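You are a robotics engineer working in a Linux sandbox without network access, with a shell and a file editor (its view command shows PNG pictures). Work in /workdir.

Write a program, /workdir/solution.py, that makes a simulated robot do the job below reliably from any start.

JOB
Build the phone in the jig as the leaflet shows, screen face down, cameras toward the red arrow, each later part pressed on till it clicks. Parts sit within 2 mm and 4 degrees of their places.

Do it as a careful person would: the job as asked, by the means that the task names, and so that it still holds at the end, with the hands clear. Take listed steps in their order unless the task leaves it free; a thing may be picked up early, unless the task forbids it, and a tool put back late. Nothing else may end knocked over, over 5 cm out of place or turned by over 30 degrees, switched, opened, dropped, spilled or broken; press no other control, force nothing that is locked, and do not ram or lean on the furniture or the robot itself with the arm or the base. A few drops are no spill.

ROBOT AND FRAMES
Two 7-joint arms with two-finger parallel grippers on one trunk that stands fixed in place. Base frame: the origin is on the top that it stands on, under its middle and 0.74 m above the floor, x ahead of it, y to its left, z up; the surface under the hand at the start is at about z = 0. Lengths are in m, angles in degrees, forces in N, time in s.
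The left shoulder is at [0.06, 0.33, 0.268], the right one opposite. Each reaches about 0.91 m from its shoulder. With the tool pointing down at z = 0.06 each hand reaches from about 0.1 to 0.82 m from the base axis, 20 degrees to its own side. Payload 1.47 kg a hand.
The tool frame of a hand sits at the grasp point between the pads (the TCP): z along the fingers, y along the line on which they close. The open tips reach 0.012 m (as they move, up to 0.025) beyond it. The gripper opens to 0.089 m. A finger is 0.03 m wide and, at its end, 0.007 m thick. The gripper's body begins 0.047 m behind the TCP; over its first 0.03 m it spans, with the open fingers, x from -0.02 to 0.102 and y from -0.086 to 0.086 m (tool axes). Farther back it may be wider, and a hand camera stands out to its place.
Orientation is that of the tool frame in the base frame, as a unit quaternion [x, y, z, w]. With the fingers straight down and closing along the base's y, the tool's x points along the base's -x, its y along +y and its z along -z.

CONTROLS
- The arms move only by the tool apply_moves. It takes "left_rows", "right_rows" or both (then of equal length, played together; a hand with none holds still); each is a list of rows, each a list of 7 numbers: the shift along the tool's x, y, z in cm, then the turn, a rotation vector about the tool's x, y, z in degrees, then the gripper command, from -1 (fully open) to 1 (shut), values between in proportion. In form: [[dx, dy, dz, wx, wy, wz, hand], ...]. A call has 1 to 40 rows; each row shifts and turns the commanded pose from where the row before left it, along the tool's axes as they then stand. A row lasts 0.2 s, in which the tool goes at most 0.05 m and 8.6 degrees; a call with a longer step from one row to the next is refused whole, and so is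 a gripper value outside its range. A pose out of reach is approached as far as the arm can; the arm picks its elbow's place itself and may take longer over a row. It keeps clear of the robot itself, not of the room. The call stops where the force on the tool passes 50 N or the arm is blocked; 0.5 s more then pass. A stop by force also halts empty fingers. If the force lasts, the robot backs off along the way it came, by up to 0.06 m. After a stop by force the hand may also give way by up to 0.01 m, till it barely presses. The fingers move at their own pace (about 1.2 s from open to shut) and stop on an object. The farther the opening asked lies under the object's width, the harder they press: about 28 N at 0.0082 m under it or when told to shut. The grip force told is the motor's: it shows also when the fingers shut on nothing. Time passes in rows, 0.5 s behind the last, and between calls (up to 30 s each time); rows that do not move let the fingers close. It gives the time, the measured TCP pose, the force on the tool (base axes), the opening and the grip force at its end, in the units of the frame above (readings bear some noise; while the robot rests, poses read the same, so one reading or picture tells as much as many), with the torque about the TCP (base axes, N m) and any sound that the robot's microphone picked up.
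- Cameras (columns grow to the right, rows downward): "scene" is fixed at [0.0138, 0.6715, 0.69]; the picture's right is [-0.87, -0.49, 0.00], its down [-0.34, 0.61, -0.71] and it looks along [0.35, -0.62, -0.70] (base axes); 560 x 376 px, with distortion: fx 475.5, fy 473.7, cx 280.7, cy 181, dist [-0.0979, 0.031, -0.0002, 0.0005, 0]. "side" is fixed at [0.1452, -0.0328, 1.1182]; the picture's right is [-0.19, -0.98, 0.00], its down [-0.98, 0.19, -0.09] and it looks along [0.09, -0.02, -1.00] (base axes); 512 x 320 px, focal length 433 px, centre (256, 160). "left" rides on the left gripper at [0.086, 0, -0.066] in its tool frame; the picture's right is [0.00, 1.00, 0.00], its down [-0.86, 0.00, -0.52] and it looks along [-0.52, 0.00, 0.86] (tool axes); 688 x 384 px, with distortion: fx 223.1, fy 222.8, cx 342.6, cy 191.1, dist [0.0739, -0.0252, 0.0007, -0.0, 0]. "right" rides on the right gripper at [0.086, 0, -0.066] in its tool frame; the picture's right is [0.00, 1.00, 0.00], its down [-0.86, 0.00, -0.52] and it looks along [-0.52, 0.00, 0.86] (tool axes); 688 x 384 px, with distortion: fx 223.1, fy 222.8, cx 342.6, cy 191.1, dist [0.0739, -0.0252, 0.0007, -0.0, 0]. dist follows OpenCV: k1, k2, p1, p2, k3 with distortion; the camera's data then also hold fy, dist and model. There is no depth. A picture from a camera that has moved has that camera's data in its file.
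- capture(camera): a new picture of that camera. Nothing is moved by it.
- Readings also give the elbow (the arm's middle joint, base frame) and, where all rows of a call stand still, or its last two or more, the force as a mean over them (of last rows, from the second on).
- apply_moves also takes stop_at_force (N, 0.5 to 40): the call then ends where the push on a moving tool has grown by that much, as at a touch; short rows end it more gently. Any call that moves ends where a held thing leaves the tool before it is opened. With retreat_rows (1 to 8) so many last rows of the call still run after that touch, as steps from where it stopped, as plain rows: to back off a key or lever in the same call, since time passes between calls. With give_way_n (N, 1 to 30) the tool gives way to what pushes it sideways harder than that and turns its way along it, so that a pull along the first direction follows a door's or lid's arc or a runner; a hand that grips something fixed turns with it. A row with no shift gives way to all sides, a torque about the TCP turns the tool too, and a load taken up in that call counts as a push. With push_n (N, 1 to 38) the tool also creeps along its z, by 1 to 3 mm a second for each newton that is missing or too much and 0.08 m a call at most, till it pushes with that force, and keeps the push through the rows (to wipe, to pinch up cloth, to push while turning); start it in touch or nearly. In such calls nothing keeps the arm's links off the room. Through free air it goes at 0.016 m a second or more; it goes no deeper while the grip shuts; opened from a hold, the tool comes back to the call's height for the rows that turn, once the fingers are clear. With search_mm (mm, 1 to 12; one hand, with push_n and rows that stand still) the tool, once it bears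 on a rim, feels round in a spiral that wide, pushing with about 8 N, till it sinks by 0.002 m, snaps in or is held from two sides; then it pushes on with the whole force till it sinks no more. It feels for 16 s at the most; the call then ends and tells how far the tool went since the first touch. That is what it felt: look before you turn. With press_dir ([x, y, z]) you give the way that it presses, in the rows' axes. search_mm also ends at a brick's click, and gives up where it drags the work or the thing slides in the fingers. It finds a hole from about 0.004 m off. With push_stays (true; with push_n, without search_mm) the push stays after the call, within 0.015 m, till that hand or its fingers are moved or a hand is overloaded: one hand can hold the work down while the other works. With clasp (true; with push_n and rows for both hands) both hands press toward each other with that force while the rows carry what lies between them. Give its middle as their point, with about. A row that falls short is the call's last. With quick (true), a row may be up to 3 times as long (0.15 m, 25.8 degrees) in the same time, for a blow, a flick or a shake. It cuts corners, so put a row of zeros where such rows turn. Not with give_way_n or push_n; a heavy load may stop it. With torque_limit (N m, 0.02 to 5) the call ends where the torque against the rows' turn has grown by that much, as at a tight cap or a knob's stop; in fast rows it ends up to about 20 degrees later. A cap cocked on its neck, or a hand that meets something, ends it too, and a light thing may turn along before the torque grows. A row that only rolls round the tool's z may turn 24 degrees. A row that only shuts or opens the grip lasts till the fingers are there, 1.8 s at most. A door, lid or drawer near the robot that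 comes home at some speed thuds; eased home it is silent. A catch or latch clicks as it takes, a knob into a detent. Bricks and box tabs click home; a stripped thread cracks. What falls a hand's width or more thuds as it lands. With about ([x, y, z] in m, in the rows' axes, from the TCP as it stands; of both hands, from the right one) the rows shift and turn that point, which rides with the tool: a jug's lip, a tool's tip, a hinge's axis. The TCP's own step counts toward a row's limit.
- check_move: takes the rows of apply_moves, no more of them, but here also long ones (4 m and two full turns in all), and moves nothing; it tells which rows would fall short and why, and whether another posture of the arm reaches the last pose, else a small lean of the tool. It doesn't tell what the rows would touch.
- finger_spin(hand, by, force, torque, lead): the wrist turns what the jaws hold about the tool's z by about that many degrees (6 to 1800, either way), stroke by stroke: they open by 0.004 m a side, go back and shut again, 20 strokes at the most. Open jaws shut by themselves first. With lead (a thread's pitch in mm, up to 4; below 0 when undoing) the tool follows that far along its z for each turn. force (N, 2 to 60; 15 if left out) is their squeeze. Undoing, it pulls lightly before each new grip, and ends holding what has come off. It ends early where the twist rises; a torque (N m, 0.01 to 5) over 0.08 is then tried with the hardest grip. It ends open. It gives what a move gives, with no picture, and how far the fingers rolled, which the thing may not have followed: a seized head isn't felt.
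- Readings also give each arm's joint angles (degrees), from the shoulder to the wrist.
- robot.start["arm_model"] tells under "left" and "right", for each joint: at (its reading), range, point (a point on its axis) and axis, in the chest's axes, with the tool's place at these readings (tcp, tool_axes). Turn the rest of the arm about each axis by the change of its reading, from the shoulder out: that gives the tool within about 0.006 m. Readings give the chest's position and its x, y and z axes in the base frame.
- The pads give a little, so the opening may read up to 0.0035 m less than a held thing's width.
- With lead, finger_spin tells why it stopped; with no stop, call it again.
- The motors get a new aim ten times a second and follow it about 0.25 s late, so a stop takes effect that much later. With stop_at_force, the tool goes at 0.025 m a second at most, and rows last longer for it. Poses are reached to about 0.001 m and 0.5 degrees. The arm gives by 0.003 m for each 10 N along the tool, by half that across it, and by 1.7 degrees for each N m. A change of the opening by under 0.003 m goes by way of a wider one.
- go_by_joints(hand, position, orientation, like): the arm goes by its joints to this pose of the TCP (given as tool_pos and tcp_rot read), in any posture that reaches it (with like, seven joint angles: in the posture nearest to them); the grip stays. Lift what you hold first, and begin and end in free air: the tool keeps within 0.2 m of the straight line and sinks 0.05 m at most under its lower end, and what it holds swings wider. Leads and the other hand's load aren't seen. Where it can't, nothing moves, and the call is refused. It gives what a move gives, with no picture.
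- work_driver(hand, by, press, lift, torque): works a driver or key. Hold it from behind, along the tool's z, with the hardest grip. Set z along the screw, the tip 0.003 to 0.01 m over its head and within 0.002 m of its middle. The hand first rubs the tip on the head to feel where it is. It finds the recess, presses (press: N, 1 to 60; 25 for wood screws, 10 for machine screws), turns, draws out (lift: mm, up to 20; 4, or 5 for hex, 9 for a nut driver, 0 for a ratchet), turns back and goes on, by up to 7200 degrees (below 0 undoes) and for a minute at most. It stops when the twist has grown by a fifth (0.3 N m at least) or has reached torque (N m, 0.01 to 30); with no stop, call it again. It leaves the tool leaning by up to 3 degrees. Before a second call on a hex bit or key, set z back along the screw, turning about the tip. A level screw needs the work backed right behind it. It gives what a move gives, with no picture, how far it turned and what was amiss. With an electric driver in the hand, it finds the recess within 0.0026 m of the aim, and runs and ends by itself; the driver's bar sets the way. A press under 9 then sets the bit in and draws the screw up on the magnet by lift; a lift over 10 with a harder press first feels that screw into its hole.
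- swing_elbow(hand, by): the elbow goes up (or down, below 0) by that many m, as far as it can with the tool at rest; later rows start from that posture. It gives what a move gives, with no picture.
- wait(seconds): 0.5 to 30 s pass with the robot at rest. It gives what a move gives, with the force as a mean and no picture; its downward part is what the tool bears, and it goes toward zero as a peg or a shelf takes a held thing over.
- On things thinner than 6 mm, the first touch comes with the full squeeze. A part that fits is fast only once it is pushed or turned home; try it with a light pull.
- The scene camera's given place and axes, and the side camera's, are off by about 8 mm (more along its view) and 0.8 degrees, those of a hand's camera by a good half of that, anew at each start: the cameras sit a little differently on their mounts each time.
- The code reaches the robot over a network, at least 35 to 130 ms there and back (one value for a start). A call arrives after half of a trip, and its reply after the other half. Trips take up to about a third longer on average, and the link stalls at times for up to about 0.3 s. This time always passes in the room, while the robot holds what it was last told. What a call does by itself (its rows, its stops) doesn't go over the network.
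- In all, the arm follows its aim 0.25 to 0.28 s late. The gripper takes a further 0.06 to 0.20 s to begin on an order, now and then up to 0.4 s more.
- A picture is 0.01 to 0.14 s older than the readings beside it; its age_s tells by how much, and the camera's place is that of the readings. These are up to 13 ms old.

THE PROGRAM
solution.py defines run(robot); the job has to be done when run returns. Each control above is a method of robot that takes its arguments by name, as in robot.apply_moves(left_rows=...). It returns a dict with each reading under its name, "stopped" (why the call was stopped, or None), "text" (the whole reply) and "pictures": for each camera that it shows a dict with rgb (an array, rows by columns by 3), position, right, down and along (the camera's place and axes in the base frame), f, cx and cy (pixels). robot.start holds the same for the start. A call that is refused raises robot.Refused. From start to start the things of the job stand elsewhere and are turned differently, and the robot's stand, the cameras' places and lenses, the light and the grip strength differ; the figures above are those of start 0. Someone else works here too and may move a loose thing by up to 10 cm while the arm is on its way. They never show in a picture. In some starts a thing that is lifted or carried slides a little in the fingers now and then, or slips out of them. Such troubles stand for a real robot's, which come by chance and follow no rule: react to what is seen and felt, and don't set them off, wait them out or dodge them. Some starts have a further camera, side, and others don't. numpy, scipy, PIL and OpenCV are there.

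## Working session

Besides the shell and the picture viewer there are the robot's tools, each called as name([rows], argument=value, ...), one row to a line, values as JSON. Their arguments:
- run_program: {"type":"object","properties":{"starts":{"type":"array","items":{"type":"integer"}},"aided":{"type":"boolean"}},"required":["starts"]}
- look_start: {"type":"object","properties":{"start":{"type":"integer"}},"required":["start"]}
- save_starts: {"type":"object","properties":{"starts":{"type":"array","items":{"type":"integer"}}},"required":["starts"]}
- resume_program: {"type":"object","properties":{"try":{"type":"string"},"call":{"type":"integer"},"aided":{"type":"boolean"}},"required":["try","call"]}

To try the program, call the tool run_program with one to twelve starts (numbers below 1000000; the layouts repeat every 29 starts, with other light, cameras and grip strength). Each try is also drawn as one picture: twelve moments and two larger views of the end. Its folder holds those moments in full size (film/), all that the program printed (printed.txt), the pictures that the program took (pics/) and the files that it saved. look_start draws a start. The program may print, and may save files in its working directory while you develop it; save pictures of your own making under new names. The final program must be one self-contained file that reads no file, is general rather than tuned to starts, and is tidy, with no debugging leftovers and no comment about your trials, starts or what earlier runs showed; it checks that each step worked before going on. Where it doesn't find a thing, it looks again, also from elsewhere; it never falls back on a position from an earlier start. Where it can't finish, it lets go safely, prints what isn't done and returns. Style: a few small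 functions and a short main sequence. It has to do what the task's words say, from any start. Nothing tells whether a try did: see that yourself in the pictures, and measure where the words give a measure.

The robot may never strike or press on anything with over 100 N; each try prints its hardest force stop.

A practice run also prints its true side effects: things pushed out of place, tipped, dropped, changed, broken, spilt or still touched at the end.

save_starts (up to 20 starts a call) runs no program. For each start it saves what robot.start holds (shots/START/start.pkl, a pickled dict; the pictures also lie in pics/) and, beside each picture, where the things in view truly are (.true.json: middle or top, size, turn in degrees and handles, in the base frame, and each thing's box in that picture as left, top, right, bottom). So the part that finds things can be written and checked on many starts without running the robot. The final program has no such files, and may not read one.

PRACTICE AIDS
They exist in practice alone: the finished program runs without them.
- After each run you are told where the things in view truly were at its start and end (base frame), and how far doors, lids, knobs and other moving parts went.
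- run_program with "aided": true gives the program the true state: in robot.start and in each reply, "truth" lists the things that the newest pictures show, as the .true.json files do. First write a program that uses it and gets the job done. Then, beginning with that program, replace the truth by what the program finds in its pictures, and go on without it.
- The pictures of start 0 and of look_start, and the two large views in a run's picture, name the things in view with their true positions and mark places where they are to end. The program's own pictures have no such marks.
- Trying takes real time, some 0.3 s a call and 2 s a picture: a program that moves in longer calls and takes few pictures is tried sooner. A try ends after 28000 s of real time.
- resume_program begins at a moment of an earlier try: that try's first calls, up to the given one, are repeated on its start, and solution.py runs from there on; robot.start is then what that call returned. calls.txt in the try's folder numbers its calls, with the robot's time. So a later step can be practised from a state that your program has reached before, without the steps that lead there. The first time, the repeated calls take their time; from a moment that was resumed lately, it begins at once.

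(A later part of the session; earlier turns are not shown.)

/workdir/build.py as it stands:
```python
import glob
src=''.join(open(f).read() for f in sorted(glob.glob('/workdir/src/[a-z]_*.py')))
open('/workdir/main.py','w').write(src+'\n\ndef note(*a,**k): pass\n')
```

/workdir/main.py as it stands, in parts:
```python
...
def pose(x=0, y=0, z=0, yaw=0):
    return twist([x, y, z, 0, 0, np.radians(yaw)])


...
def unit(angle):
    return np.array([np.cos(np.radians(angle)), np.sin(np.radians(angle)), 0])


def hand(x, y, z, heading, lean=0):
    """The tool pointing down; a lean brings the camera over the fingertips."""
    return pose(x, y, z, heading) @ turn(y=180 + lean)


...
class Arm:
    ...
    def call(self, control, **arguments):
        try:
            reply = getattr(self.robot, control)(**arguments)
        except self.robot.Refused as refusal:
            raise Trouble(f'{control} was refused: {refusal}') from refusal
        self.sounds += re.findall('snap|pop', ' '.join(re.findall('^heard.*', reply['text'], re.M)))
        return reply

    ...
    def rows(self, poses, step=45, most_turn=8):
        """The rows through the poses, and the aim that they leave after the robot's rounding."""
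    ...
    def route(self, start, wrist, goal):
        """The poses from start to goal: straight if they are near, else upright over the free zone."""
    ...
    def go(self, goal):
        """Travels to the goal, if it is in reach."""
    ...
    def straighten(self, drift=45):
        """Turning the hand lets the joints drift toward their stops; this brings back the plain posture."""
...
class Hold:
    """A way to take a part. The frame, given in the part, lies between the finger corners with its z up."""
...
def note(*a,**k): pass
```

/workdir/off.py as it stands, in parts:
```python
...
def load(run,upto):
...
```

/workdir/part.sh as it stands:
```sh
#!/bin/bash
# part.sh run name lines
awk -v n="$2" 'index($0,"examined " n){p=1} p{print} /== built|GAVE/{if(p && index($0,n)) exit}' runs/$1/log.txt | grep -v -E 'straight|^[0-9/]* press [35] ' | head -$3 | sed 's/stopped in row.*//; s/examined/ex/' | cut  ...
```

```bash
cd /workdir; export OMP_NUM_THREADS=1 OPENBLAS_NUM_THREADS=1; cat t34.py; cat > t40.py <<'E'
import pickle,sys,numpy as np,re
for run in sys.argv[1:]:
    L=pickle.load(open(f'runs/{run}/lite.pkl','rb'))
    n=0
    for i,(nm,k,r) in enumerate(L):
        s=r.get('stopped')
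        if s and 'stop_at_force' not in k and 'held thing' not in s:
            h='left' if 'left_rows' in k or k.get('hand')=='left' else 'right'
            print(run,i,nm,h,np.round(np.array(r[h+'_tool_pos'])*1000),r[h+'_joint angles'],s[:150]); n+=1
            if n>7: break
E
python t40.py 027_start29 027_start41 027_start30 027_start31 027_start35 027_start36 027_start43 027_start47 027_start55
```

```text
import rec,glob,re,numpy as np,pickle,collections
# compact copies of the records, without pictures
for run in sorted(glob.glob('runs/027_*')):
    f=open(run+'/rec.pkl','rb'); out=[]
    while len(out)<4000:
        try: n,k,r=pickle.load(f)
        except Exception: break
        r={a:b for a,b in r.items() if a not in('pictures','arm_model')}; r['text']='\n'.join(l for l in r['text'].split('\n') if not re.match(r'(time|left_|right_|chest|left joints|right joints)',l)); out.append((n,k,r))
    pickle.dump(out,open(run+'/lite.pkl','wb'))
027_start29 176 apply_moves right [263. -21.  43.] [-58.1, -38.1, 119.3, 124.0, 19.3, 65.5, 137.1] stopped in row 3 (right hand): it sank and bears again, or is held from two sides; the commanded pose is now the measured one
027_start29 205 apply_moves right [263. -22.  43.] [175.4, -69.7, -96.8, 118.9, -64.4, 102.8, -159.2] stopped in row 3 (right hand): it sank and bears again, or is held from two sides; the commanded pose is now the measured one
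027_start29 819 apply_moves left [362. 318.  38.] [43.3, -9.3, -45.5, 162.3, -6.9, 25.2, -88.9] stopped in row 2 (left hand): the force on the tool passed its limit at 52 N (the readings are from after the stop); the commanded pose is now the mea
027_start29 2708 apply_moves right [-432.  -32.  384.] [-51.3, -10.6, -154.2, 83.2, -11.5, 75.0, -145.4] stopped in row 5 (left hand): the arm was blocked (arm near the other arm); the commanded pose is now the measured one
027_start29 2710 apply_moves right [-432.  -32.  381.] [-51.4, -10.7, -154.1, 83.5, -11.5, 75.0, -145.4] stopped in row 2 (left hand): the arm was blocked (arm near the other arm); the commanded pose is now the measured one
027_start29 2712 apply_moves right [-432.  -32.  381.] [-51.4, -10.7, -154.1, 83.5, -11.5, 75.0, -145.4] stopped in row 2 (left hand): the arm was blocked (arm near the other arm); the commanded pose is now the measured one
027_start29 2779 apply_moves left [279.  10.  50.] [-61.9, -58.1, 116.5, 105.8, 23.6, 86.0, 130.2] stopped in row 3 (left hand): it sank and bears again, or is held from two sides; the commanded pose is now the measured one
027_start29 2816 apply_moves left [263.  11.  46.] [-50.1, -54.1, 108.0, 120.3, 34.9, 74.0, 124.1] stopped in row 3 (left hand): it sank and bears again, or is held from two sides; the commanded pose is now the measured one
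027_start41 211 apply_moves right [313. 122.  40.] [17.2, 58.6, 63.9, 94.0, -54.7, 83.9, -174.4] stopped in row 3 (right hand): it sank and bears again, or is held from two sides; the commanded pose is now the measured one
027_start41 529 apply_moves left [300.  97.  67.] [45.5, 9.5, -12.3, 135.0, 22.2, 62.8, -164.5] stopped in row 2 (left hand): the force on the tool passed its limit at 55 N (the readings are from after the stop); the commanded pose is now the mea
027_start41 1569 apply_moves left [327. 166.  50.] [59.3, -11.1, -38.7, 164.4, 60.0, 24.9, -125.6] stopped in row 3 (left hand): it sank and bears again, or is held from two sides; the commanded pose is now the measured one
027_start41 1759 apply_moves left [308. 161.  51.] [41.7, -0.2, -12.6, 149.2, 11.6, 47.6, -160.0] stopped in row 3 (left hand): it sank and bears again, or is held from two sides; the commanded pose is now the measured one
027_start41 2152 apply_moves left [315.  81.  44.] [-57.8, -42.0, 110.6, 130.5, 23.0, 61.0, 123.5] stopped in row 3 (left hand): it sank and bears again, or is held from two sides; the commanded pose is now the measured one
027_start41 2437 apply_moves left [314.  79.  43.] [-56.6, -46.0, 109.2, 129.3, 26.7, 63.1, 120.9] stopped in row 3 (left hand): it sank and bears again, or is held from two sides; the commanded pose is now the measured one
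027_start41 2740 apply_moves left [314. 158.  45.] [37.6, -10.2, -6.3, 166.2, 47.1, 20.1, -102.1] stopped in row 3 (left hand): it sank and bears again, or is held from two sides; the commanded pose is now the measured one
027_start41 2782 apply_moves left [313. 164.  47.] [37.4, -10.2, -14.3, 165.8, 66.2, 27.6, -128.0] stopped in row 3 (left hand): it sank and bears again, or is held from two sides; the commanded pose is now the measured one
027_start30 179 apply_moves right [313.  28.  40.] [-63.3, -59.1, 112.7, 106.0, 34.7, 77.9, 123.7] stopped in row 3 (right hand): it sank and bears again, or is held from two sides; the commanded pose is now the measured one
027_start30 351 apply_moves left [330.  83.  49.] [143.2, -53.3, -105.3, 126.2, -33.9, 69.1, -117.3] stopped in row 3 (left hand): it sank and bears again, or is held from two sides; the commanded pose is now the measured one
027_start30 381 apply_moves left [312. -23.  49.] [8.2, 53.5, 66.4, 106.0, -53.2, 91.5, -173.7] stopped in row 3 (left hand): it sank and bears again, or is held from two sides; the commanded pose is now the measured one
027_start30 444 apply_moves left [328. -19.  49.] [17.8, 29.1, 27.4, 114.1, 8.7, 61.9, -141.2] stopped in row 3 (left hand): it sank and bears again, or is held from two sides; the commanded pose is now the measured one
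027_start30 539 apply_moves left [327.  51.  52.] [-58.5, -51.9, 108.0, 122.0, 30.8, 69.1, 118.2] stopped in row 3 (left hand): it sank and bears again, or is held from two sides; the commanded pose is now the measured one
027_start30 770 apply_moves left [328.  68.  50.] [15.9, 22.7, 39.3, 125.5, -32.9, 67.6, 167.2] stopped in row 3 (left hand): it sank and bears again, or is held from two sides; the commanded pose is now the measured one
027_start30 861 apply_moves left [329.  61.  51.] [34.6, 19.8, 20.4, 124.6, -26.0, 65.1, 161.9] stopped in row 3 (left hand): it sank and bears again, or is held from two sides; the commanded pose is now the measured one
027_start30 2427 apply_moves right [310. -18.  45.] [44.8, 35.2, 20.5, 105.8, -29.0, 85.0, 170.6] stopped in row 3 (right hand): it sank and bears again, or is held from two sides; the commanded pose is now the measured one
027_start31 187 apply_moves left [313. 232.  40.] [-15.9, 0.2, 52.6, 153.7, -31.3, 50.2, 152.7] stopped in row 3 (left hand): it sank and bears again, or is held from two sides; the commanded pose is now the measured one
027_start31 225 apply_moves left [314. 223.  42.] [33.8, -15.0, -18.4, 170.2, 34.3, 22.9, -105.8] stopped in row 3 (left hand): it sank and bears again, or is held from two sides; the commanded pose is now the measured one
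027_start31 248 apply_moves left [302. 284.  48.] [51.9, -52.2, -70.1, 179.9, -90.7, 42.8, 66.0] stopped in row 3 (left hand): it sank and bears again, or is held from two sides; the commanded pose is now the measured one
027_start31 408 apply_moves left [327. 283.  48.] [2.2, 6.1, 5.0, 143.0, 3.7, 60.3, -175.2] stopped in row 3 (left hand): it sank and bears again, or is held from two sides; the commanded pose is now the measured one
027_start31 490 apply_moves left [294. 182.  49.] [73.5, 8.1, -49.4, 143.9, 20.1, 60.6, -171.7] stopped in row 3 (left hand): it sank and bears again, or is held from two sides; the commanded pose is now the measured one
027_start31 656 apply_moves left [312. 253.  44.] [21.1, -17.1, -12.4, 171.3, 32.1, 26.2, -109.7] stopped in row 3 (left hand): it sank and bears again, or is held from two sides; the commanded pose is now the measured one
027_start31 703 apply_moves left [328. 252.  52.] [17.7, -12.2, -18.2, 165.7, 48.8, 36.4, -132.6] stopped in row 3 (left hand): it sank and bears again, or is held from two sides; the commanded pose is now the measured one
027_start31 884 apply_moves left [309. 259.  52.] [-119.0, -60.1, 110.8, 122.0, -130.6, -79.5, -41.8] stopped in row 3 (left hand): it sank and bears again, or is held from two sides; the commanded pose is now the measured one
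027_start35 325 apply_moves right [313.  35.  40.] [54.8, 44.2, 12.9, 89.8, -24.6, 91.3, 167.2] stopped in row 3 (right hand): it sank and bears again, or is held from two sides; the commanded pose is now the measured one
027_start35 357 apply_moves left [313.  33.  41.] [48.3, 21.9, 10.0, 121.9, -21.3, 64.0, 162.6] stopped in row 3 (left hand): it sank and bears again, or is held from two sides; the commanded pose is now the measured one
027_start35 423 apply_moves right [312.  25.  43.] [30.0, 35.1, 35.9, 107.9, -32.8, 75.6, 173.3] stopped in row 3 (right hand): it sank and bears again, or is held from two sides; the commanded pose is now the measured one
027_start35 537 apply_moves left [312.  83.  48.] [27.1, 15.1, 8.0, 131.1, 16.8, 60.0, -156.2] stopped in row 3 (left hand): it sank and bears again, or is held from two sides; the commanded pose is now the measured one
027_start35 866 apply_moves left [313.  61.  46.] [25.1, 21.0, 32.0, 126.2, -29.5, 66.0, 166.4] stopped in row 3 (left hand): it sank and bears again, or is held from two sides; the commanded pose is now the measured one
027_start35 889 apply_moves left [313.  33.  43.] [32.6, 24.5, 26.6, 120.5, -27.6, 67.9, 167.4] stopped in row 3 (left hand): it sank and bears again, or is held from two sides; the commanded pose is now the measured one
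027_start35 927 apply_moves left [313.  60.  47.] [36.3, 19.1, 20.2, 126.4, -25.2, 64.3, 163.2] stopped in row 3 (left hand): it sank and bears again, or is held from two sides; the commanded pose is now the measured one
027_start35 937 apply_moves left [311.  60.  51.] [43.5, 16.6, -6.3, 128.0, 22.1, 62.0, -158.0] stopped in row 3 (left hand): it sank and bears again, or is held from two sides; the commanded pose is now the measured one
027_start36 264 apply_moves right [313.  38.  39.] [63.4, 11.7, -6.3, 142.9, 48.6, 14.4, -77.6] stopped in row 3 (right hand): it sank and bears again, or is held from two sides; the commanded pose is now the measured one
027_start36 728 apply_moves right [312.  84.  48.] [86.9, 42.3, -46.2, 102.5, 49.7, 80.0, -161.5] stopped in row 3 (right hand): it sank and bears again, or is held from two sides; the commanded pose is now the measured one
027_start36 811 apply_moves left [312. -23.  48.] [27.8, 35.2, 38.4, 107.9, -33.4, 76.9, 174.0] stopped in row 3 (left hand): it sank and bears again, or is held from two sides; the commanded pose is now the measured one
027_start36 1014 apply_moves left [336. -18.  50.] [49.2, 10.5, 4.5, 140.4, -41.2, 23.7, 90.5] stopped in row 3 (left hand): it sank and bears again, or is held from two sides; the commanded pose is now the measured one
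027_start36 1102 apply_moves left [329.  45.  51.] [6.7, 58.8, 66.9, 104.5, -56.4, 107.7, -173.0] stopped in row 3 (left hand): it sank and bears again, or is held from two sides; the commanded pose is now the measured one
027_start36 1146 apply_moves left [328.  66.  51.] [36.4, 18.9, 18.3, 125.6, -25.5, 64.7, 161.5] stopped in row 3 (left hand): it sank and bears again, or is held from two sides; the commanded pose is now the measured one
027_start36 1180 apply_moves left [297.  60.  51.] [33.4, 17.7, 24.9, 128.2, -24.9, 64.8, 165.5] stopped in row 3 (left hand): it sank and bears again, or is held from two sides; the commanded pose is now the measured one
027_start36 1250 apply_moves left [310.  59.  51.] [156.9, -33.5, -117.8, 128.6, -11.5, 59.5, -130.7] stopped in row 3 (left hand): it sank and bears again, or is held from two sides; the commanded pose is now the measured one
027_start43 244 apply_moves left [298. 182.  50.] [123.4, -30.9, -101.7, 142.9, -19.3, 61.0, -138.5] stopped in row 3 (left hand): it sank and bears again, or is held from two sides; the commanded pose is now the measured one
027_start43 959 apply_moves left [329. 168.  51.] [1.5, 8.3, 42.0, 142.6, -31.4, 57.5, 157.3] stopped in row 3 (left hand): it sank and bears again, or is held from two sides; the commanded pose is now the measured one
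027_start43 1055 apply_moves right [313. 116.  47.] [25.6, 65.5, 64.9, 80.6, -57.1, 101.6, -174.2] stopped in row 3 (right hand): it sank and bears again, or is held from two sides; the commanded pose is now the measured one
027_start43 1179 apply_moves left [313. 126.  47.] [165.8, -73.7, -96.9, 121.6, -67.7, 118.9, -163.5] stopped in row 3 (left hand): it sank and bears again, or is held from two sides; the commanded pose is now the measured one
027_start47 176 apply_moves right [312.  28.  40.] [-62.5, -58.1, 112.5, 107.7, 35.2, 76.1, 123.3] stopped in row 3 (right hand): it sank and bears again, or is held from two sides; the commanded pose is now the measured one
027_start47 205 apply_moves right [313.  29.  43.] [48.0, 30.6, 15.1, 108.3, -21.9, 70.8, 165.1] stopped in row 3 (right hand): it sank and bears again, or is held from two sides; the commanded pose is now the measured one
027_start47 572 apply_moves left [330. -18.  49.] [46.2, 26.2, -3.6, 113.5, 23.5, 65.1, -152.2] stopped in row 3 (left hand): it sank and bears again, or is held from two sides; the commanded pose is now the measured one
027_start47 784 apply_moves right [313. -12.  47.] [15.9, 56.6, 60.5, 99.4, -51.7, 105.0, -173.6] stopped in row 3 (right hand): it sank and bears again, or is held from two sides; the commanded pose is now the measured one
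027_start47 851 apply_moves right [313.  28.  48.] [34.9, 33.8, 30.7, 106.6, -29.6, 75.9, 171.1] stopped in row 3 (right hand): it sank and bears again, or is held from two sides; the commanded pose is now the measured one
027_start55 177 apply_moves right [313.  28.  40.] [28.0, 36.5, 38.0, 107.3, -33.4, 75.8, 175.3] stopped in row 3 (right hand): it sank and bears again, or is held from two sides; the commanded pose is now the measured one
027_start55 254 apply_moves left [296.  84.  49.] [-70.5, -54.5, 99.3, 128.7, 59.5, 91.4, 169.6] stopped in row 3 (left hand): it sank and bears again, or is held from two sides; the commanded pose is now the measured one
027_start55 337 apply_moves left [312. -22.  49.] [34.2, 31.8, 30.4, 109.3, -29.0, 73.7, 170.6] stopped in row 3 (left hand): it sank and bears again, or is held from two sides; the commanded pose is now the measured one
027_start55 2348 apply_moves right [313.  58.  46.] [15.5, 56.9, 63.6, 97.0, -52.9, 94.0, -174.4] stopped in row 3 (right hand): it sank and bears again, or is held from two sides; the commanded pose is now the measured one
027_start55 2445 apply_moves left [328.  67.  51.] [-14.8, 60.3, 80.5, 121.4, -63.2, 96.8, -170.8] stopped in row 3 (left hand): it sank and bears again, or is held from two sides; the commanded pose is now the measured one
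027_start55 2536 apply_moves left [314.  62.  46.] [27.5, 20.8, 29.4, 125.9, -28.8, 66.2, 165.4] stopped in row 3 (left hand): it sank and bears again, or is held from two sides; the commanded pose is now the measured one
027_start55 2551 apply_moves left [309.  59.  52.] [33.9, 16.2, 3.7, 128.5, 19.5, 61.2, -155.9] stopped in row 3 (left hand): it sank and bears again, or is held from two sides; the commanded pose is now the measured one
027_start55 2562 apply_moves left [312.  33.  44.] [33.5, 23.8, 25.6, 121.1, -27.1, 66.9, 167.0] stopped in row 3 (left hand): it sank and bears again, or is held from two sides; the commanded pose is now the measured one
```

```bash
cd /workdir; export OMP_NUM_THREADS=1 OPENBLAS_NUM_THREADS=1; cat > t41.py <<'E'
import pickle,sys,numpy as np,re
from scipy.spatial.transform import Rotation as Ro
for a in sys.argv[1:]:
    run,lo,hi=a.split(':'); L=pickle.load(open(f'runs/{run}/lite.pkl','rb'))
    for i in range(int(lo),int(hi)):
        nm,k,r=L[i]
        if nm in('check_move',): continue
        if nm=='capture': print(i,'cap',k); continue
        h='left' if 'left_rows' in k or k.get('hand')=='left' else 'right'
        R=Ro.from_quat(r[h+'_tcp_rot']).as_matrix()
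        print(i,nm[:5],h[0],len(k.get(h+'_rows',[])),[x for x in k if x not in('left_rows','right_rows','hand','position','orientation','like')],np.round(np.array(r[h+'_tool_pos'])*1000).astype(int),'lean %.0f'%np.degrees(np.arccos(-R[2,2])),'w%.1f'%(r[h+'_grip_width']*1000),np.round(r[h+'_joint angles']).astype(int),(r['stopped'] or '')[:70].replace('stopped in ',''),re.findall('heard.*',r['text']))
E
python t41.py 027_start29:2640:2712 | cut -c1-170 | tail -32;  python t41.py 027_start29:810:824 027_start41:524:532 | cut -c1-190; sed -n 140,153p runs/027_start29/log.txt | cut -c1-150
```

```text
2641 apply r 40 [] [-124 -159  105] lean 0 w88.7 [-148 -100  -69  162  -73  106  -84]  []
2642 apply r 10 [] [ -72 -188  101] lean 27 w88.7 [-161  -56  -72  155  -38   83 -132]  []
2643 apply r 6 [] [ -72 -189  101] lean 27 w88.7 [-161  -56  -72  155  -38   83 -132]  []
2645 apply r 6 [] [-185 -123  209] lean 4 w88.7 [-161  -50  -49  147  -40   73 -125]  []
2647 apply r 3 [] [-241  -94  261] lean 4 w88.7 [-150  -40  -53  131  -35   75 -128]  []
2649 apply r 3 [] [-295  -69  317] lean 4 w88.7 [-139  -28  -62  113  -28   79 -134]  []
2651 apply r 3 [] [-313  -72  372] lean 4 w88.7 [-135  -22  -64  101  -23   86 -137]  []
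2653 apply r 4 [] [-318  -83  430] lean 4 w88.7 [-130  -19  -67   90  -20   95 -138]  []
2655 apply r 4 [] [-324  -95  484] lean 4 w88.7 [-118  -11  -80   75  -14  103 -142]  []
2658 apply l 33 [] [  40 -184   58] lean 0 w88.6 [106  23 -14 118   8  40  57]  []
2659 cap {'camera': 'left'}
2661 apply l 33 [] [228 691 321] lean 0 w88.6 [ 15 -41 -58 116 -34  89 120]  []
2662 apply r 4 [] [-327 -110  540] lean 4 w88.7 [ -84  -20  -96   54  -27  119 -135]  []
2682 apply r 4 [] [-346 -106  563] lean 6 w88.7 [ -48  -29 -112   25  -45  132 -138]  []
2684 apply r 4 [] [-346 -106  563] lean 6 w88.7 [ -45  -30 -113   22  -48  133 -139]  []
2686 apply r 4 [] [-348 -104  563] lean 6 w88.7 [ -45  -30 -114   22  -47  132 -139]  []
2688 apply r 4 [] [-350 -104  563] lean 7 w88.7 [ -44  -30 -116   22  -46  132 -139]  []
2690 apply r 4 [] [-353 -103  563] lean 7 w88.7 [ -44  -30 -117   22  -46  131 -140]  []
2692 apply r 4 [] [-355 -102  564] lean 7 w88.7 [ -43  -29 -118   22  -45  130 -140]  []
2695 apply l 40 [] [ 302 -250  116] lean 0 w88.6 [ 64  37   5  83  -4  60 -58]  []
2696 apply l 9 [] [ 184 -330   57] lean 31 w88.6 [ 53  51  26  82  15  47 -91]  []
2697 cap {'camera': 'left'}
2698 apply l 2 [] [ 182 -328   83] lean 31 w88.6 [ 52  48  26  82  15  49 -90]  []
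2699 apply r 2 [] [-354 -102  564] lean 8 w88.7 [ -43  -29 -119   22  -45  130 -140]  []
2700 apply l 2 [] [ 182 -328  108] lean 31 w88.6 [ 52  46  27  82  15  51 -89]  []
2701 apply r 2 [] [-354 -102  564] lean 8 w88.7 [ -43  -29 -119   22  -45  130 -140]  []
2702 apply r 4 [] [-356  -97  515] lean 7 w88.7 [ -49   -6 -155   63   -7  105 -147]  []
2704 apply r 5 [] [-361  -88  469] lean 8 w88.7 [ -54   -2 -154   77   -4   95 -148]  []
2706 apply r 5 [] [-362  -80  420] lean 8 w88.7 [ -52    1 -158   89   -3   86 -150]  []
2708 apply r 6 [] [-432  -32  384] lean 14 w88.7 [ -51  -11 -154   83  -12   75 -145] row 5 (left hand): the arm was blocked (arm near the other  []
2710 apply r 5 [] [-432  -32  381] lean 14 w88.7 [ -51  -11 -154   84  -12   75 -145] row 2 (left hand): the arm was blocked (arm near the other  []
810 apply l 19 [] [361 317  44] lean 3 w18.1 [ 41 -12 -43 163 -11  26 -85]  []
811 cap {'camera': 'left'}
812 apply l 3 [] [361 318  37] lean 3 w18.7 [ 42 -10 -45 163  -9  25 -87]  []
813 apply l 2 [] [361 318  37] lean 3 w18.7 [ 42 -10 -45 163  -9  25 -87]  []
814 apply l 2 [] [362 317  37] lean 3 w18.8 [ 43 -10 -45 163  -8  25 -87]  []
815 apply l 2 [] [362 318  37] lean 3 w18.8 [ 43 -10 -45 163  -8  25 -88]  []
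816 apply l 2 [] [362 318  37] lean 3 w19.1 [ 43  -9 -45 163  -8  25 -88]  []
817 apply l 2 [] [362 318  37] lean 4 w19.1 [ 43  -9 -45 163  -8  25 -88]  []
818 apply l 2 [] [362 318  37] lean 4 w19.5 [ 43  -9 -45 162  -7  25 -88]  []
819 apply l 2 [] [362 318  38] lean 4 w22.6 [ 43  -9 -46 162  -7  25 -89] row 2 (left hand): the force on the tool passed its limit a []
820 apply l 2 [] [362 318  37] lean 4 w18.1 [ 43  -9 -46 162  -7  25 -89]  []
821 apply l 5 ['stop_at_force'] [361 317  37] lean 4 w17.7 [ 43  -9 -45 162  -7  25 -89] row 2 (left hand): the force on the tool changed by as much []
822 apply l 2 [] [360 316  62] lean 4 w17.7 [ 39 -16 -42 162 -14  32 -83]  []
524 apply l 3 [] [295  82  52] lean 30 w9.3 [  51   13  -15  134   23   61 -160]  []
525 apply l 6 ['stop_at_force'] [297  82  50] lean 30 w9.3 [  51   13  -15  134   23   61 -161] row 5 (left hand): the force on the tool changed by as much []
526 apply l 3 ['push_n', 'press_dir', 'search_mm'] [292  86  48] lean 30 w9.3 [  48   12  -12  135   23   60 -163]  ['heard: pop']
527 apply l 2 ['push_n', 'press_dir', 'give_way_n'] [292  85  48] lean 30 w14.1 [  48   12  -12  135   24   60 -162]  ['heard: snap']
528 apply l 2 [] [291  86  60] lean 30 w14.1 [  48   10  -12  135   23   61 -161]  []
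529 apply l 2 [] [300  97  67] lean 30 w18.4 [  46   10  -12  135   22   63 -164] row 2 (left hand): the force on the tool passed its limit a []
530 apply l 2 [] [298  95  67] lean 30 w0.1 [  46   10  -12  135   22   63 -164]  []
531 apply l 6 [] [311 128  52] lean 30 w0.1 [  44   12  -14  135   19   62 -164]  []
771/126 straightened left -32.25 True
777/128 examined zoom camera 2 0.35 [364.4 328.1 2.3] -93.80 90.00 T[358 464   9] y180.0 t90 z[ 3 14]
780/129 examined zoom camera 3 0.32 [360.7 328.0 0.4] -93.05 90.00 T[358 464   9] y180.0 t90 z[ 3 14]
787/130 straightened right -19.90 True
790/131 examined zoom camera 2 0.20 [112.1 -364.9 -3.7] 139.72 76.06 T[358 464   9] y180.0 t90 z[ 3 14]
793/132 examined zoom camera 3 0.18 [110.9 -367.4 -4.4] 147.14 90.00 T[358 464   9] y180.0 t90 z[ 3 14]
801/134 examined zoom camera 2 0.25 [100.1 278.0 -2.1] 129.60 90.00 T[358 464   9] y180.0 t90 z[ 3 14]
805/135 examined zoom camera 3 0.15 [99.6 277.8 -1.2] 130.64 90.00 T[358 464   9] y180.0 t90 z[ 3 14]
807/135 straightened left 18.32 True
808/135 plan zoom camera left 6.90 lean 3 57 0 headings 86.95 90.00 False 0
811/136 before grip 0.74 0.38 [360.9 327.8 0.7] T[358 464   9] y180.0 t90 z[ 3 14]
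821/136 blocked [1.2 0.4 9.8]
821/136 TROUBLE the fingers met something
827/137 straightened left 30.95 True
```

```bash
cd /workdir; export OMP_NUM_THREADS=1 OPENBLAS_NUM_THREADS=1; ./part.sh 027_start43 earpiece 14; echo; ./part.sh 027_start55 'speaker cover' 12; echo; ./part.sh 027_start55 'board cover' 22; echo; ./part.sh 027_start53 'speaker cover' 30; python - <<'E'
import pickle,numpy as np
T=pickle.load(open('truths.pkl','rb'))
for l in range(29):
    for n,t in T[l].items():
        c=np.array(t['centre'])*1000
        for b in ((60,330),(60,-330),(0,0)):
            r=np.hypot(*(c[:2]-b))
            if r<165: print(l,n,c.round(),'r %.0f az %.0f'%(r,np.degrees(np.arctan2(c[1]-b[1],c[0]-b[0]))),b,'yaw',t['yaw'],t['tilt'])
E
```

```text
263/52 ex earpiece 2 0.73 [55.6 409.7 1.9] 24.45 0.00 T[ 56 410   2] y-156.0 t0 z[0 4]
305/52 TROUBLE no grip was found for the earpiece
311/54 ex earpiece 2 0.72 [55.8 409.7 2.4] 24.66 0.00 T[ 56 410   2] y-156.0 t0 z[0 4]
353/54 TROUBLE no grip was found for the earpiece
359/56 ex earpiece 2 0.71 [55.8 409.7 2.0] 24.88 0.00 T[ 56 410   2] y-156.0 t0 z[0 4]
401/56 TROUBLE no grip was found for the earpiece
407/58 ex earpiece 2 0.70 [55.9 409.7 2.4] 24.68 0.00 T[ 56 410   2] y-156.0 t0 z[0 4]
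449/58 TROUBLE no grip was found for the earpiece
458/60 ex earpiece 2 0.73 [55.6 409.6 1.9] 24.56 0.00 T[ 56 410   2] y-156.0 t0 z[0 4]
500/60 TROUBLE no grip was found for the earpiece
506/62 ex earpiece 2 0.71 [55.8 409.6 2.2] 24.78 0.00 T[ 56 410   2] y-156.0 t0 z[0 4]
548/62 TROUBLE no grip was found for the earpiece
554/64 ex earpiece 2 0.68 [55.5 409.6 1.6] 24.69 0.00 T[ 56 410   2] y-156.0 t0 z[0 4]
596/64 TROUBLE no grip was found for the earpiece

2682/643 ex speaker cover 2 1.09 [157.4 334.4 3.0] 88.47 0.00 T[157 335   3] y89.0 t0 z[0 6]
2707/643 plan speaker cover left 26.21 lean 45 0 0 headings -1.53 135.00 False 27
2711/643 TROUBLE the hand did not get to the part
2720/645 ex speaker cover 2 1.11 [157.4 334.4 2.8] 88.58 0.00 T[157 335   3] y89.0 t0 z[0 6]
2755/645 plan speaker cover left 32.21 lean 45 0 0 headings -1.42 135.00 False 42
2759/645 TROUBLE the hand did not get to the part
2768/647 ex speaker cover 2 1.12 [157.2 334.5 2.7] 88.53 0.00 T[157 335   3] y89.0 t0 z[0 6]
2814/647 TROUBLE no grip was found for the speaker cover
2820/649 ex speaker cover 2 1.12 [157.3 334.3 2.8] 88.52 0.00 T[157 335   3] y89.0 t0 z[0 6]
2866/649 TROUBLE no grip was found for the speaker cover
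2872/651 ex speaker cover 2 1.11 [157.4 334.4 3.0] 88.54 0.00 T[157 335   3] y89.0 t0 z[0 6]
2918/651 TROUBLE no grip was found for the speaker cover

3132/661 ex board cover 2 1.04 [156.2 -203.9 3.4] -69.27 0.00 T[ 156 -204    4] y-69.0 t0 z[0 7]
3133/661 plan board cover right 4.39 lean 30 0 0 headings 110.73 90.07 True 0
3137/662 before grip -0.18 0.74 [156.2 -203.9 3.3] T[ 136 -240    4] y-69.0 t0 z[0 7]
3137/662 edges [[28.82 0.55]]
3137/662 TROUBLE the part is no longer there
3145/664 ex board cover 2 0 [156.2 -203.9 6.9] -0.00 0.00 T[ 110 -285    4] y-70.0 t0 z[0 7]
3159/668 ex board cover 2 0.09 [110.0 -285.3 3.5] -69.53 3.06 T[ 110 -285    4] y-70.0 t0 z[0 7]
3165/670 ex board cover 2 0.08 [381.2 -288.0 10.8] -177.20 15.57 T[ 110 -285    4] y-70.0 t0 z[0 7]
3171/672 ex board cover 2 -0.01 [294.1 -292.9 8.1] -173.56 11.82 T[ 110 -285    4] y-70.0 t0 z[0 7]
3179/674 ex board cover 2 0.00 [162.2 347.8 -0.5] -177.35 7.89 T[ 110 -285    4] y-70.0 t0 z[0 7]
3186/676 ex board cover 2 0.02 [-12.4 327.1 25.1] -3.23 3.03 T[ 110 -285    4] y-70.0 t0 z[0 7]
3194/678 ex board cover 2 0.14 [381.0 168.0 -0.7] 94.61 6.11 T[ 110 -285    4] y-70.0 t0 z[0 7]
3254/695 survey 17 8
3260/697 ex board cover 2 0.07 [109.7 -285.3 3.3] -70.10 0.00 T[ 110 -285    4] y-70.0 t0 z[0 7]
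3276/701 ex board cover 2 0.14 [311.8 12.5 15.7] 89.75 7.47 T[ 110 -285    4] y-70.0 t0 z[0 7]
3284/703 ex board cover 2 0.06 [292.7 -292.6 7.2] -178.87 15.47 T[ 110 -285    4] y-70.0 t0 z[0 7]
3292/705 ex board cover 2 -0.01 [150.1 323.1 2.5] 174.68 26.05 T[ 110 -285    4] y-70.0 t0 z[0 7]
3302/707 ex board cover 2 0.17 [292.2 -184.2 4.7] -177.49 11.51 T[ 110 -285    4] y-70.0 t0 z[0 7]
3305/708 ex board cover 3 0.04 [290.6 -184.9 7.3] 2.23 7.85 T[ 110 -285    4] y-70.0 t0 z[0 7]
3311/710 ex board cover 2 0 [227.4 -184.5 9.5] -0.00 0.00 T[ 110 -285    4] y-70.0 t0 z[0 7]
3321/712 ex board cover 2 0 [38.0 300.1 9.5] -0.00 0.00 T[ 110 -285    4] y-70.0 t0 z[0 7]
3321/712 TROUBLE the board cover was not found

860/120 ex speaker cover 2 1.04 [113.3 401.1 2.6] 76.97 3.36 T[114 401   3] y-103.0 t0 z[0 6]
870/120 plan speaker cover left 15.23 lean 45 0 0 headings 76.97 -90.03 True 3
872/120 TROUBLE the hand did not get to the part
881/122 ex speaker cover 2 0.95 [113.2 400.2 2.1] 76.68 10.47 T[114 401   3] y-103.0 t0 z[0 6]
925/122 TROUBLE no grip was found for the speaker cover
931/124 ex speaker cover 2 1.12 [113.5 401.0 3.1] 76.80 0.00 T[114 401   3] y-103.0 t0 z[0 6]
968/124 plan speaker cover left 36.42 lean 45 0 15 headings 61.80 90.00 False 51
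971/125 before grip 0.90 1.37 [113.5 401.0 3.1] T[114 401   3] y-103.0 t0 z[0 6]
976/125 gripped [-0.2 0.4 0.0] 54.70 16.00
984/125 set down [-0.7 0.1 7.8]
992/127 ex speaker cover 2 0.93 [275.0 578.5 9.2] 105.40 7.60 T[275 579  10] y-75.0 t8 z[ 3 16]
993/127 plan speaker cover left 4.14 lean 30 0 0 headings 105.40 -90.03 True 0
996/128 before grip 0.74 1.13 [275.0 578.5 9.1] T[275 579  10] y-75.0 t8 z[ 3 16]
1003/128 gripped [-0.7 0.2 0.3] 53.10 13.20
1007/129 in hand 0.50 [-1.1 -0.1 -0.5] [0.4 1.7 -0.0] 53.10 T[311  83  35] y90.0 t3 z[31 39]
1011/129 touch [1.8 0.5 2.0] 0
1012/129 search [0.3 0.0 0.7] -1 
1014/129 == built speaker cover cpu 260 t 1525.10
0 wide camera [190. 314.   2.] r 131 az -7 (60, 330) yaw 151.0 0
1 mainboard [ 170. -271.   15.] r 125 az 28 (60, -330) yaw -115.0 0
2 headphone socket [159. 435.  16.] r 144 az 47 (60, 330) yaw -70.0 0
2 mainboard [153. -34.  15.] r 157 az -13 (0, 0) yaw -104.0 0
2 wide camera [118. 456.   5.] r 139 az 65 (60, 330) yaw 84.0 25
4 touch screen [ 206. -256.   14.] r 164 az 27 (60, -330) yaw -90.0 0
4 mainboard [ 207. -373.   15.] r 153 az -16 (60, -330) yaw -90.0 0
4 wide camera [155. 248.   2.] r 125 az -41 (60, 330) yaw 169.0 0
6 touch screen [ 178. -227.   14.] r 157 az 41 (60, -330) yaw -70.0 0
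6 mainboard [ 218. -337.   15.] r 158 az -3 (60, -330) yaw -70.0 0
6 zoom camera [152.   6.   2.] r 152 az 2 (0, 0) yaw -19.0 0
8 headphone socket [207. 353.  16.] r 149 az 9 (60, 330) yaw -97.0 0
8 mainboard [ 121. -193.   15.] r 150 az 66 (60, -330) yaw -103.0 0
8 speaker cover [ 39. 176.   3.] r 155 az -98 (60, 330) yaw -63.0 0
9 touch screen [144. -55.  14.] r 154 az -21 (0, 0) yaw -66.0 0
9 wide camera [167. 298.   2.] r 112 az -17 (60, 330) yaw 23.0 0
11 board cover [ 205. -368.    4.] r 150 az -15 (60, -330) yaw 81.0 0
12 earpiece [128. 243.   2.] r 110 az -52 (60, 330) yaw 71.0 0
12 board cover [  78. -201.    4.] r 130 az 82 (60, -330) yaw -153.0 0
13 wide camera [125. 233.   2.] r 117 az -56 (60, 330) yaw 162.0 0
14 earpiece [ 56. 410.   2.] r 80 az 93 (60, 330) yaw -156.0 0
15 loudspeaker [135. 253.   2.] r 107 az -46 (60, 330) yaw -79.0 0
15 mainboard [ 210. -304.   15.] r 152 az 10 (60, -330) yaw -90.0 0
16 earpiece [157. 234.   2.] r 136 az -45 (60, 330) yaw 110.0 0
16 selfie camera [142.  14.   2.] r 143 az 6 (0, 0) yaw 165.0 0
16 zoom camera [205. 295.   2.] r 149 az -14 (60, 330) yaw -18.0 0
17 headphone socket [185. 414.  16.] r 151 az 34 (60, 330) yaw -88.0 0
18 vibration motor [191. 269.   2.] r 145 az -25 (60, 330) yaw -90.0 0
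18 board cover [ 184. -340.    4.] r 124 az -5 (60, -330) yaw 143.0 0
19 headphone socket [168. 347.  16.] r 109 az 9 (60, 330) yaw -89.0 0
19 loudspeaker [ 47. 416.   2.] r 87 az 99 (60, 330) yaw 66.0 0
19 board cover [  33. -160.    4.] r 163 az -78 (0, 0) yaw -113.0 0
19 speaker cover [ 79. 109.   3.] r 135 az 54 (0, 0) yaw -169.0 0
20 mainboard [ 208. -282.   15.] r 156 az 18 (60, -330) yaw -79.0 0
21 mainboard [ 212. -335.   15.] r 152 az -2 (60, -330) yaw -90.0 0
21 wide camera [151. 206.   2.] r 154 az -54 (60, 330) yaw -138.0 0
22 headphone socket [199. 266.  16.] r 153 az -25 (60, 330) yaw -80.0 0
22 zoom camera [134. 263.   2.] r 100 az -42 (60, 330) yaw -159.0 0
23 back shell [  87. -133.    6.] r 159 az -57 (0, 0) yaw 148.0 0
24 speaker cover [114. 401.   3.] r 89 az 53 (60, 330) yaw -103.0 0
26 vibration motor [217. 329.   5.] r 157 az -0 (60, 330) yaw 119.0 90
26 board cover [ 156. -204.    4.] r 158 az 53 (60, -330) yaw -69.0 0
26 speaker cover [157. 335.   3.] r 97 az 3 (60, 330) yaw 89.0 0
27 mainboard [ 184. -324.   15.] r 124 az 3 (60, -330) yaw -93.0 0
27 zoom camera [174. 337.   2.] r 114 az 4 (60, 330) yaw -58.0 0
28 touch screen [ 177. -214.   14.] r 165 az 45 (60, -330) yaw -86.0 0
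28 mainboard [ 185. -330.   15.] r 125 az 0 (60, -330) yaw -86.0 0
28 speaker cover [186. 309.   3.] r 128 az -9 (60, 330) yaw -153.0 0
```

```bash
cd /workdir; export OMP_NUM_THREADS=1 OPENBLAS_NUM_THREADS=1; python t41.py 027_start55:2706:2713 027_start53:869:874 027_start53:967:978 | cut -c1-190; python - <<'E'
import pickle,collections,re
for run,a,b in (('027_start55',2709,2712),('027_start53',871,873)):
    L=pickle.load(open(f'runs/{run}/lite.pkl','rb'))
    for i in range(a,b): print(i,L[i][0],L[i][2]['text'][:400].replace('\n',' | '))
L=pickle.load(open('runs/027_start43/lite.pkl','rb'))
C=collections.Counter(re.sub(r'[-\d.]+','#',L[i][2]['text'])[:420] for i in range(264,305) if L[i][0]=='check_move')
for k,v in C.most_common(4): print(v,k)
print(L[266][2]['text'][:600])
E
ls *.py | tr '\n' ' '; cat exp*.py 2>/dev/null | head -40
```

```text
2709 apply l 40 [] [338 397 136] lean 0 w27.8 [ 70 -96 -65 153 -70 107 -78]  []
2710 apply l 18 [] [172 334  97] lean 44 w27.8 [  79  -86  -84  155  -45  115 -119]  []
2711 apply l 6 [] [172 334  97] lean 45 w27.8 [  79  -86  -84  154  -45  115 -119]  []
2712 apply l 2 [] [172 334 122] lean 44 w27.8 [  79  -86  -79  154  -40  117 -118]  []
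872 apply l 24 [] [145 448 101] lean 48 w60.3 [ -20   -9  -48  153    3   81 -169] row 23 (left hand): the arm was blocked (arm near the robot []
873 apply l 2 [] [145 449 126] lean 48 w60.3 [ -21  -15  -46  152    1   86 -165]  []
970 apply l 25 [] [118 408  46] lean 45 w64.2 [ -16   -8  -44  165   -3   66 -174]  []
971 cap {'camera': 'left'}
972 apply l 3 [] [117 406  34] lean 45 w64.2 [ -15   -4  -44  165   -1   63 -176]  []
973 apply l 2 [] [116 406  34] lean 45 w64.2 [ -15   -5  -44  165   -1   63 -176]  []
974 apply l 3 ['stop_at_force'] [115 405  29] lean 45 w64.2 [  -4   -4  -55  165   -1   62 -176]  []
975 apply l 2 [] [116 406  28] lean 45 w64.2 [   4   -4  -64  165   -2   62 -175]  []
976 apply l 2 [] [116 406  28] lean 45 w54.7 [   4   -4  -64  165   -2   62 -175]  []
977 apply l 2 [] [116 405  35] lean 45 w54.7 [   2   -8  -63  165   -5   64 -172]  []
2709 apply_moves 
2710 apply_moves left hand out of reach, approached as far as the arm can: row 16 (row 16: the arm would meet the robot's body; short by 0.006 m and 0.0 degrees)
2711 apply_moves 
871 check_move every row is in reach
872 apply_moves left hand out of reach, approached as far as the arm can: row 23 (row 23: the arm would meet the robot's body; short by 0.015 m and 0.0 degrees) | stops so far: 1 | stopped in row 23 (left hand): the arm was blocked (arm near the robot's body); the commanded pose is now the measured one
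15 right hand would fall short: row #, #, #, #, #, # (row #: the arm is stretched; short by # m and # degrees; no clear posture reaches the last pose from here)
7 right hand would fall short: row #, #, #, #, #, #, #, #, #, #, #, #, #, #, # (row #: the arm is stretched; short by # m and # degrees; no clear posture reaches the last pose from here)
3 right hand would fall short: row #, #, #, #, #, #, #, #, #, # (row #: the arm is stretched; short by # m and # degrees; another posture of the arm reaches the last pose)
2 left hand would fall short: row #, #, # (row #: the arm would meet the robot's body; short by # m and # degrees; another posture of the arm reaches the last pose)
right hand would fall short: row 9, 10, 11, 12, 13, 14, 15, 16, 17, 18, 19, 20 (row 9: the arm is stretched; short by 0.115 m and 32.0 degrees; another posture of the arm reaches the last pose)
build.py dev.py dev_list.py dev_list2.py devlib.py dimfit.py dims.py ed.py explib.py main.py mdl_dev.py off.py pics.py rec.py s22.py s23.py s23b.py sheet.py show.py smoke.py solution.py study.py t1.py t10.py t11.py t12.py t13.py t14.py t15.py t16.py t17.py t18.py t19.py t2.py t20.py t21.py t22.py t23.py t24.py t25.py t26.py t27.py t3.py t30.py t31.py t32.py t33.py t34.py t35.py t36.py t37.py t38.py t4.py t40.py t41.py t5.py t6.py t7.py t8.py t9.py vis.py x1.py x2.py x3.py xl.py import numpy as np, time, os, sys, pickle
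from scipy.spatial.transform import Rotation as Rot
np.set_printoptions(suppress=True,linewidth=200)
CAM=np.array([0.086,0,-0.066])
def down(yaw=0.0, pitch=0.0):
    return (Rot.from_euler('z',yaw,degrees=True)*Rot.from_euler('y',180-pitch,degrees=True)).as_matrix()
class Arm:
    def __init__(s,robot,h):
        s.robot,s.h=robot,h; s.grip=-1.0; s.read(robot.start); s.shots=[]
    def read(s,r):
        s.p=np.array(r[s.h+'_tool_pos']); s.R=Rot.from_quat(r[s.h+'_tcp_rot']).as_matrix(); s.r=r
    def rows(s,p,R,step=0.045,turn=8,w=None):
        if w is None: w=Rot.from_matrix(s.R.T@R).as_rotvec()
        n=int(max(1,np.ceil(np.linalg.norm(p-s.p)/step),np.ceil(np.degrees(np.linalg.norm(w))/turn)))
        out=[]
        for i in range(n):
            Ri=s.R@Rot.from_rotvec(w*i/n).as_matrix()
            out.append([*(Ri.T@(p-s.p)/n*100),*np.degrees(w/n),s.grip])
        return [[float(v) for v in r] for r in out]
    def go(s,p,R=None,step=0.045,tail=0,**k):
        p=np.array(p,float); R=s.R if R is None else R
        t=time.time()
        r=s.robot.apply_moves(**{s.h+'_rows':s.rows(p,R,step)+[[0,0,0,0,0,0,s.grip]]*tail},**k); s.read(r)
        print(s.h,'go',p.round(4),'err',((s.p-p)*1000).round(1),np.degrees(Rot.from_matrix(R.T@s.R).as_rotvec()).round(2),r['stopped'],r['time'],round(time.time()-t,2),'F',r[s.h+'_force'],'w',r[s.h+'_grip_width'],r[s.h+'_gripper_force'],[l for l in r['text'].split('\n') if not l.startswith(('left','right','chest','time'))] or '')
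        return r
    def shot(s,tag=''):
        r=s.robot.capture(camera=s.h); c=r['pictures'][s.h]; c.update(p=s.p.copy(),R=s.R.copy(),tag=tag,hand=s.h,width=s.r[s.h+'_grip_width'],joints=s.r[s.h+'_joint angles']); s.shots.append(c)
        return c
    def dump(s): pickle.dump(s.shots,open(s.h+'.pkl','wb'))
```

```bash
cd /workdir; cat > x4.py <<'E'
arm=bench.arms[0]
import re
def corner(az,r,z,rel,lean,w=8): return pose(*(arm.base+r*unit(az))[:2],z,az+rel)@Hold(pose(),w,lean).tool
azs={0:(93,53),1:(3,-42)}[start%2]
for az in azs:
    arm.opening=15
    ok=arm.go(hand(*(arm.base+300*unit(az))[:2],120,az+25)); arm.straighten(0); note('at',az,ok,arm.wrist)
    for lean in (45,60,70,78):
        out=[]
        for z in (2,20):
            for rel in (-45,-20,0,20,45):
                rs=list(range(170,45,-5))
                poses=arm.route(arm.T,arm.wrist,corner(az,280,100,rel,0))[-8:]+[corner(az,240,60,rel,lean/2),corner(az,200,z,rel,lean)]
                n0=len(arm.rows(poses,2000,100)[0]); rows,_=arm.rows(poses+[corner(az,r,z,rel,lean) for r in rs],2000,100)
                t=arm.call('check_move',left_rows=rows)['text']
                m=re.search(r'row ([\d, ]+) \(row \d+: ([^;]*)',t)
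                if not m: out.append('all'); continue
                bad=[int(v) for v in m.group(1).split(',')]; good=[r for i,r in enumerate(rs) if i+n0+1 not in bad]
                out.append('%s%s'%(min(good) if good else '--',('*' if bad[0]<=n0 else '')+('' if 'body' in m.group(2) else m.group(2)[-6:])))
            out.append('|')
        note('az',az,'lean',lean,' '.join(out))
E
echo '{"bare":1,"exp":"x4.py"}' > cfg.json; cat solution.py; python build.py
```

```text
import sys; sys.path.insert(0,'/workdir')
import dev
def run(robot): dev.run(robot)
```

run_program(starts=[14,19])

```text
start 14: the program ran to its end; ended at 24 s after 88 calls; force stops 0; side effects: none; picture: runs/028_start14/film.png
truly, at the start (base frame, m): touch screen middle [0.244, -0.161, 0.014], turned -64.0 degrees; phone chassis middle [0.325, -0.122, 0.015], turned -64.0 degrees; headphone socket middle [0.265, 0.407, 0.016], turned -90.0 degrees; earpiece middle [0.056, 0.41, 0.002], turned -156.0 degrees; port board middle [0.32, 0.291, 0.015], turned -90.0 degrees; loudspeaker middle [0.498, 0.363, 0.007], turned 88.0 degrees; vibration motor middle [0.202, 0.198, 0.002], turned 4.0 degrees; mainboard middle [0.296, -0.266, 0.015], turned -64.0 degrees; wide camera middle [0.302, 0.466, 0.002], turned 114.0 degrees; zoom camera middle [0.45, 0.238, 0.002], turned -64.0 degrees; chip shield middle [0.376, 0.291, 0.015], turned -90.0 degrees; card reader middle [0.433, 0.406, 0.015], turned -90.0 degrees; pouch battery middle [0.377, -0.227, 0.016], turned -64.0 degrees; board cover middle [0.468, -0.221, 0.007], turned 40.0 degrees; speaker cover middle [0.372, 0.42, 0.01], turned -100.0 degrees; back shell middle [0.447, 0.16, 0.006], turned 169.0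 degrees
truly, at the end (base frame, m): touch screen middle [0.244, -0.161, 0.014], turned -64.0 degrees; phone chassis middle [0.325, -0.122, 0.015], turned -64.0 degrees; headphone socket middle [0.265, 0.407, 0.016], turned -90.0 degrees; earpiece middle [0.056, 0.41, 0.002], turned -156.0 degrees; port board middle [0.32, 0.291, 0.015], turned -90.0 degrees; loudspeaker middle [0.498, 0.363, 0.007], turned 88.0 degrees; vibration motor middle [0.202, 0.198, 0.002], turned 4.0 degrees; mainboard middle [0.296, -0.266, 0.015], turned -64.0 degrees; wide camera middle [0.302, 0.466, 0.002], turned 114.0 degrees; zoom camera middle [0.45, 0.238, 0.002], turned -64.0 degrees; chip shield middle [0.376, 0.291, 0.015], turned -90.0 degrees; card reader middle [0.433, 0.406, 0.015], turned -90.0 degrees; pouch battery middle [0.377, -0.227, 0.016], turned -64.0 degrees; board cover middle [0.468, -0.221, 0.007], turned 40.0 degrees; speaker cover middle [0.372, 0.42, 0.01], turned -100.0 degrees; back shell middle [0.447, 0.16, 0.006], turned 169.0 degrees
{'check_move': (82, 87), 'apply_moves': (4, 9), 'go_by_joints': (2, 2)} cpu 6 robot time 19.7

start 19: the program ran to its end; ended at 21 s after 88 calls; force stops 0; side effects: none; picture: runs/028_start19/film.png
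truly, at the start (base frame, m): touch screen middle [0.202, -0.083, 0.014], turned -95.0 degrees; phone chassis middle [0.292, -0.09, 0.015], turned -95.0 degrees; headphone socket middle [0.168, 0.347, 0.016], turned -89.0 degrees; selfie camera middle [0.264, 0.286, 0.008], turned 130.0 degrees; port board middle [0.227, 0.232, 0.015], turned -89.0 degrees; loudspeaker middle [0.047, 0.416, 0.002], turned 66.0 degrees; vibration motor middle [0.322, 0.299, 0.008], turned 39.0 degrees; mainboard middle [0.193, -0.199, 0.015], turned -95.0 degrees; wide camera middle [0.44, 0.429, 0.002], turned -127.0 degrees; chip shield middle [0.283, 0.234, 0.015], turned -89.0 degrees; card reader middle [0.336, 0.351, 0.015], turned -89.0 degrees; pouch battery middle [0.282, -0.207, 0.016], turned -95.0 degrees; board cover middle [0.033, -0.16, 0.004], turned -113.0 degrees; speaker cover middle [0.079, 0.109, 0.003], turned -169.0 degrees; back shell middle [0.455, -0.259, 0.006], turned -129.0 degrees; camera bezel middle [0.337, 0.293, 0.015], turned -89.0 degrees
truly, at the end (base frame, m): touch screen middle [0.202, -0.083, 0.014], turned -95.0 degrees; phone chassis middle [0.292, -0.09, 0.015], turned -95.0 degrees; headphone socket middle [0.168, 0.347, 0.016], turned -89.0 degrees; selfie camera middle [0.264, 0.286, 0.008], turned 130.0 degrees; port board middle [0.227, 0.232, 0.015], turned -89.0 degrees; loudspeaker middle [0.047, 0.416, 0.002], turned 66.0 degrees; vibration motor middle [0.322, 0.299, 0.008], turned 39.0 degrees; mainboard middle [0.193, -0.199, 0.015], turned -95.0 degrees; wide camera middle [0.44, 0.429, 0.002], turned -127.0 degrees; chip shield middle [0.283, 0.234, 0.015], turned -89.0 degrees; card reader middle [0.336, 0.351, 0.015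], turned -89.0 degrees; pouch battery middle [0.282, -0.207, 0.016], turned -95.0 degrees; board cover middle [0.033, -0.16, 0.004], turned -113.0 degrees; speaker cover middle [0.079, 0.109, 0.003], turned -169.0 degrees; back shell middle [0.455, -0.259, 0.006], turned -129.0 degrees; camera bezel middle [0.337, 0.293, 0.015], turned -89.0 degrees
{'check_move': (82, 97), 'apply_moves': (4, 7), 'go_by_joints': (2, 2)} cpu 5 robot time 17.1
```

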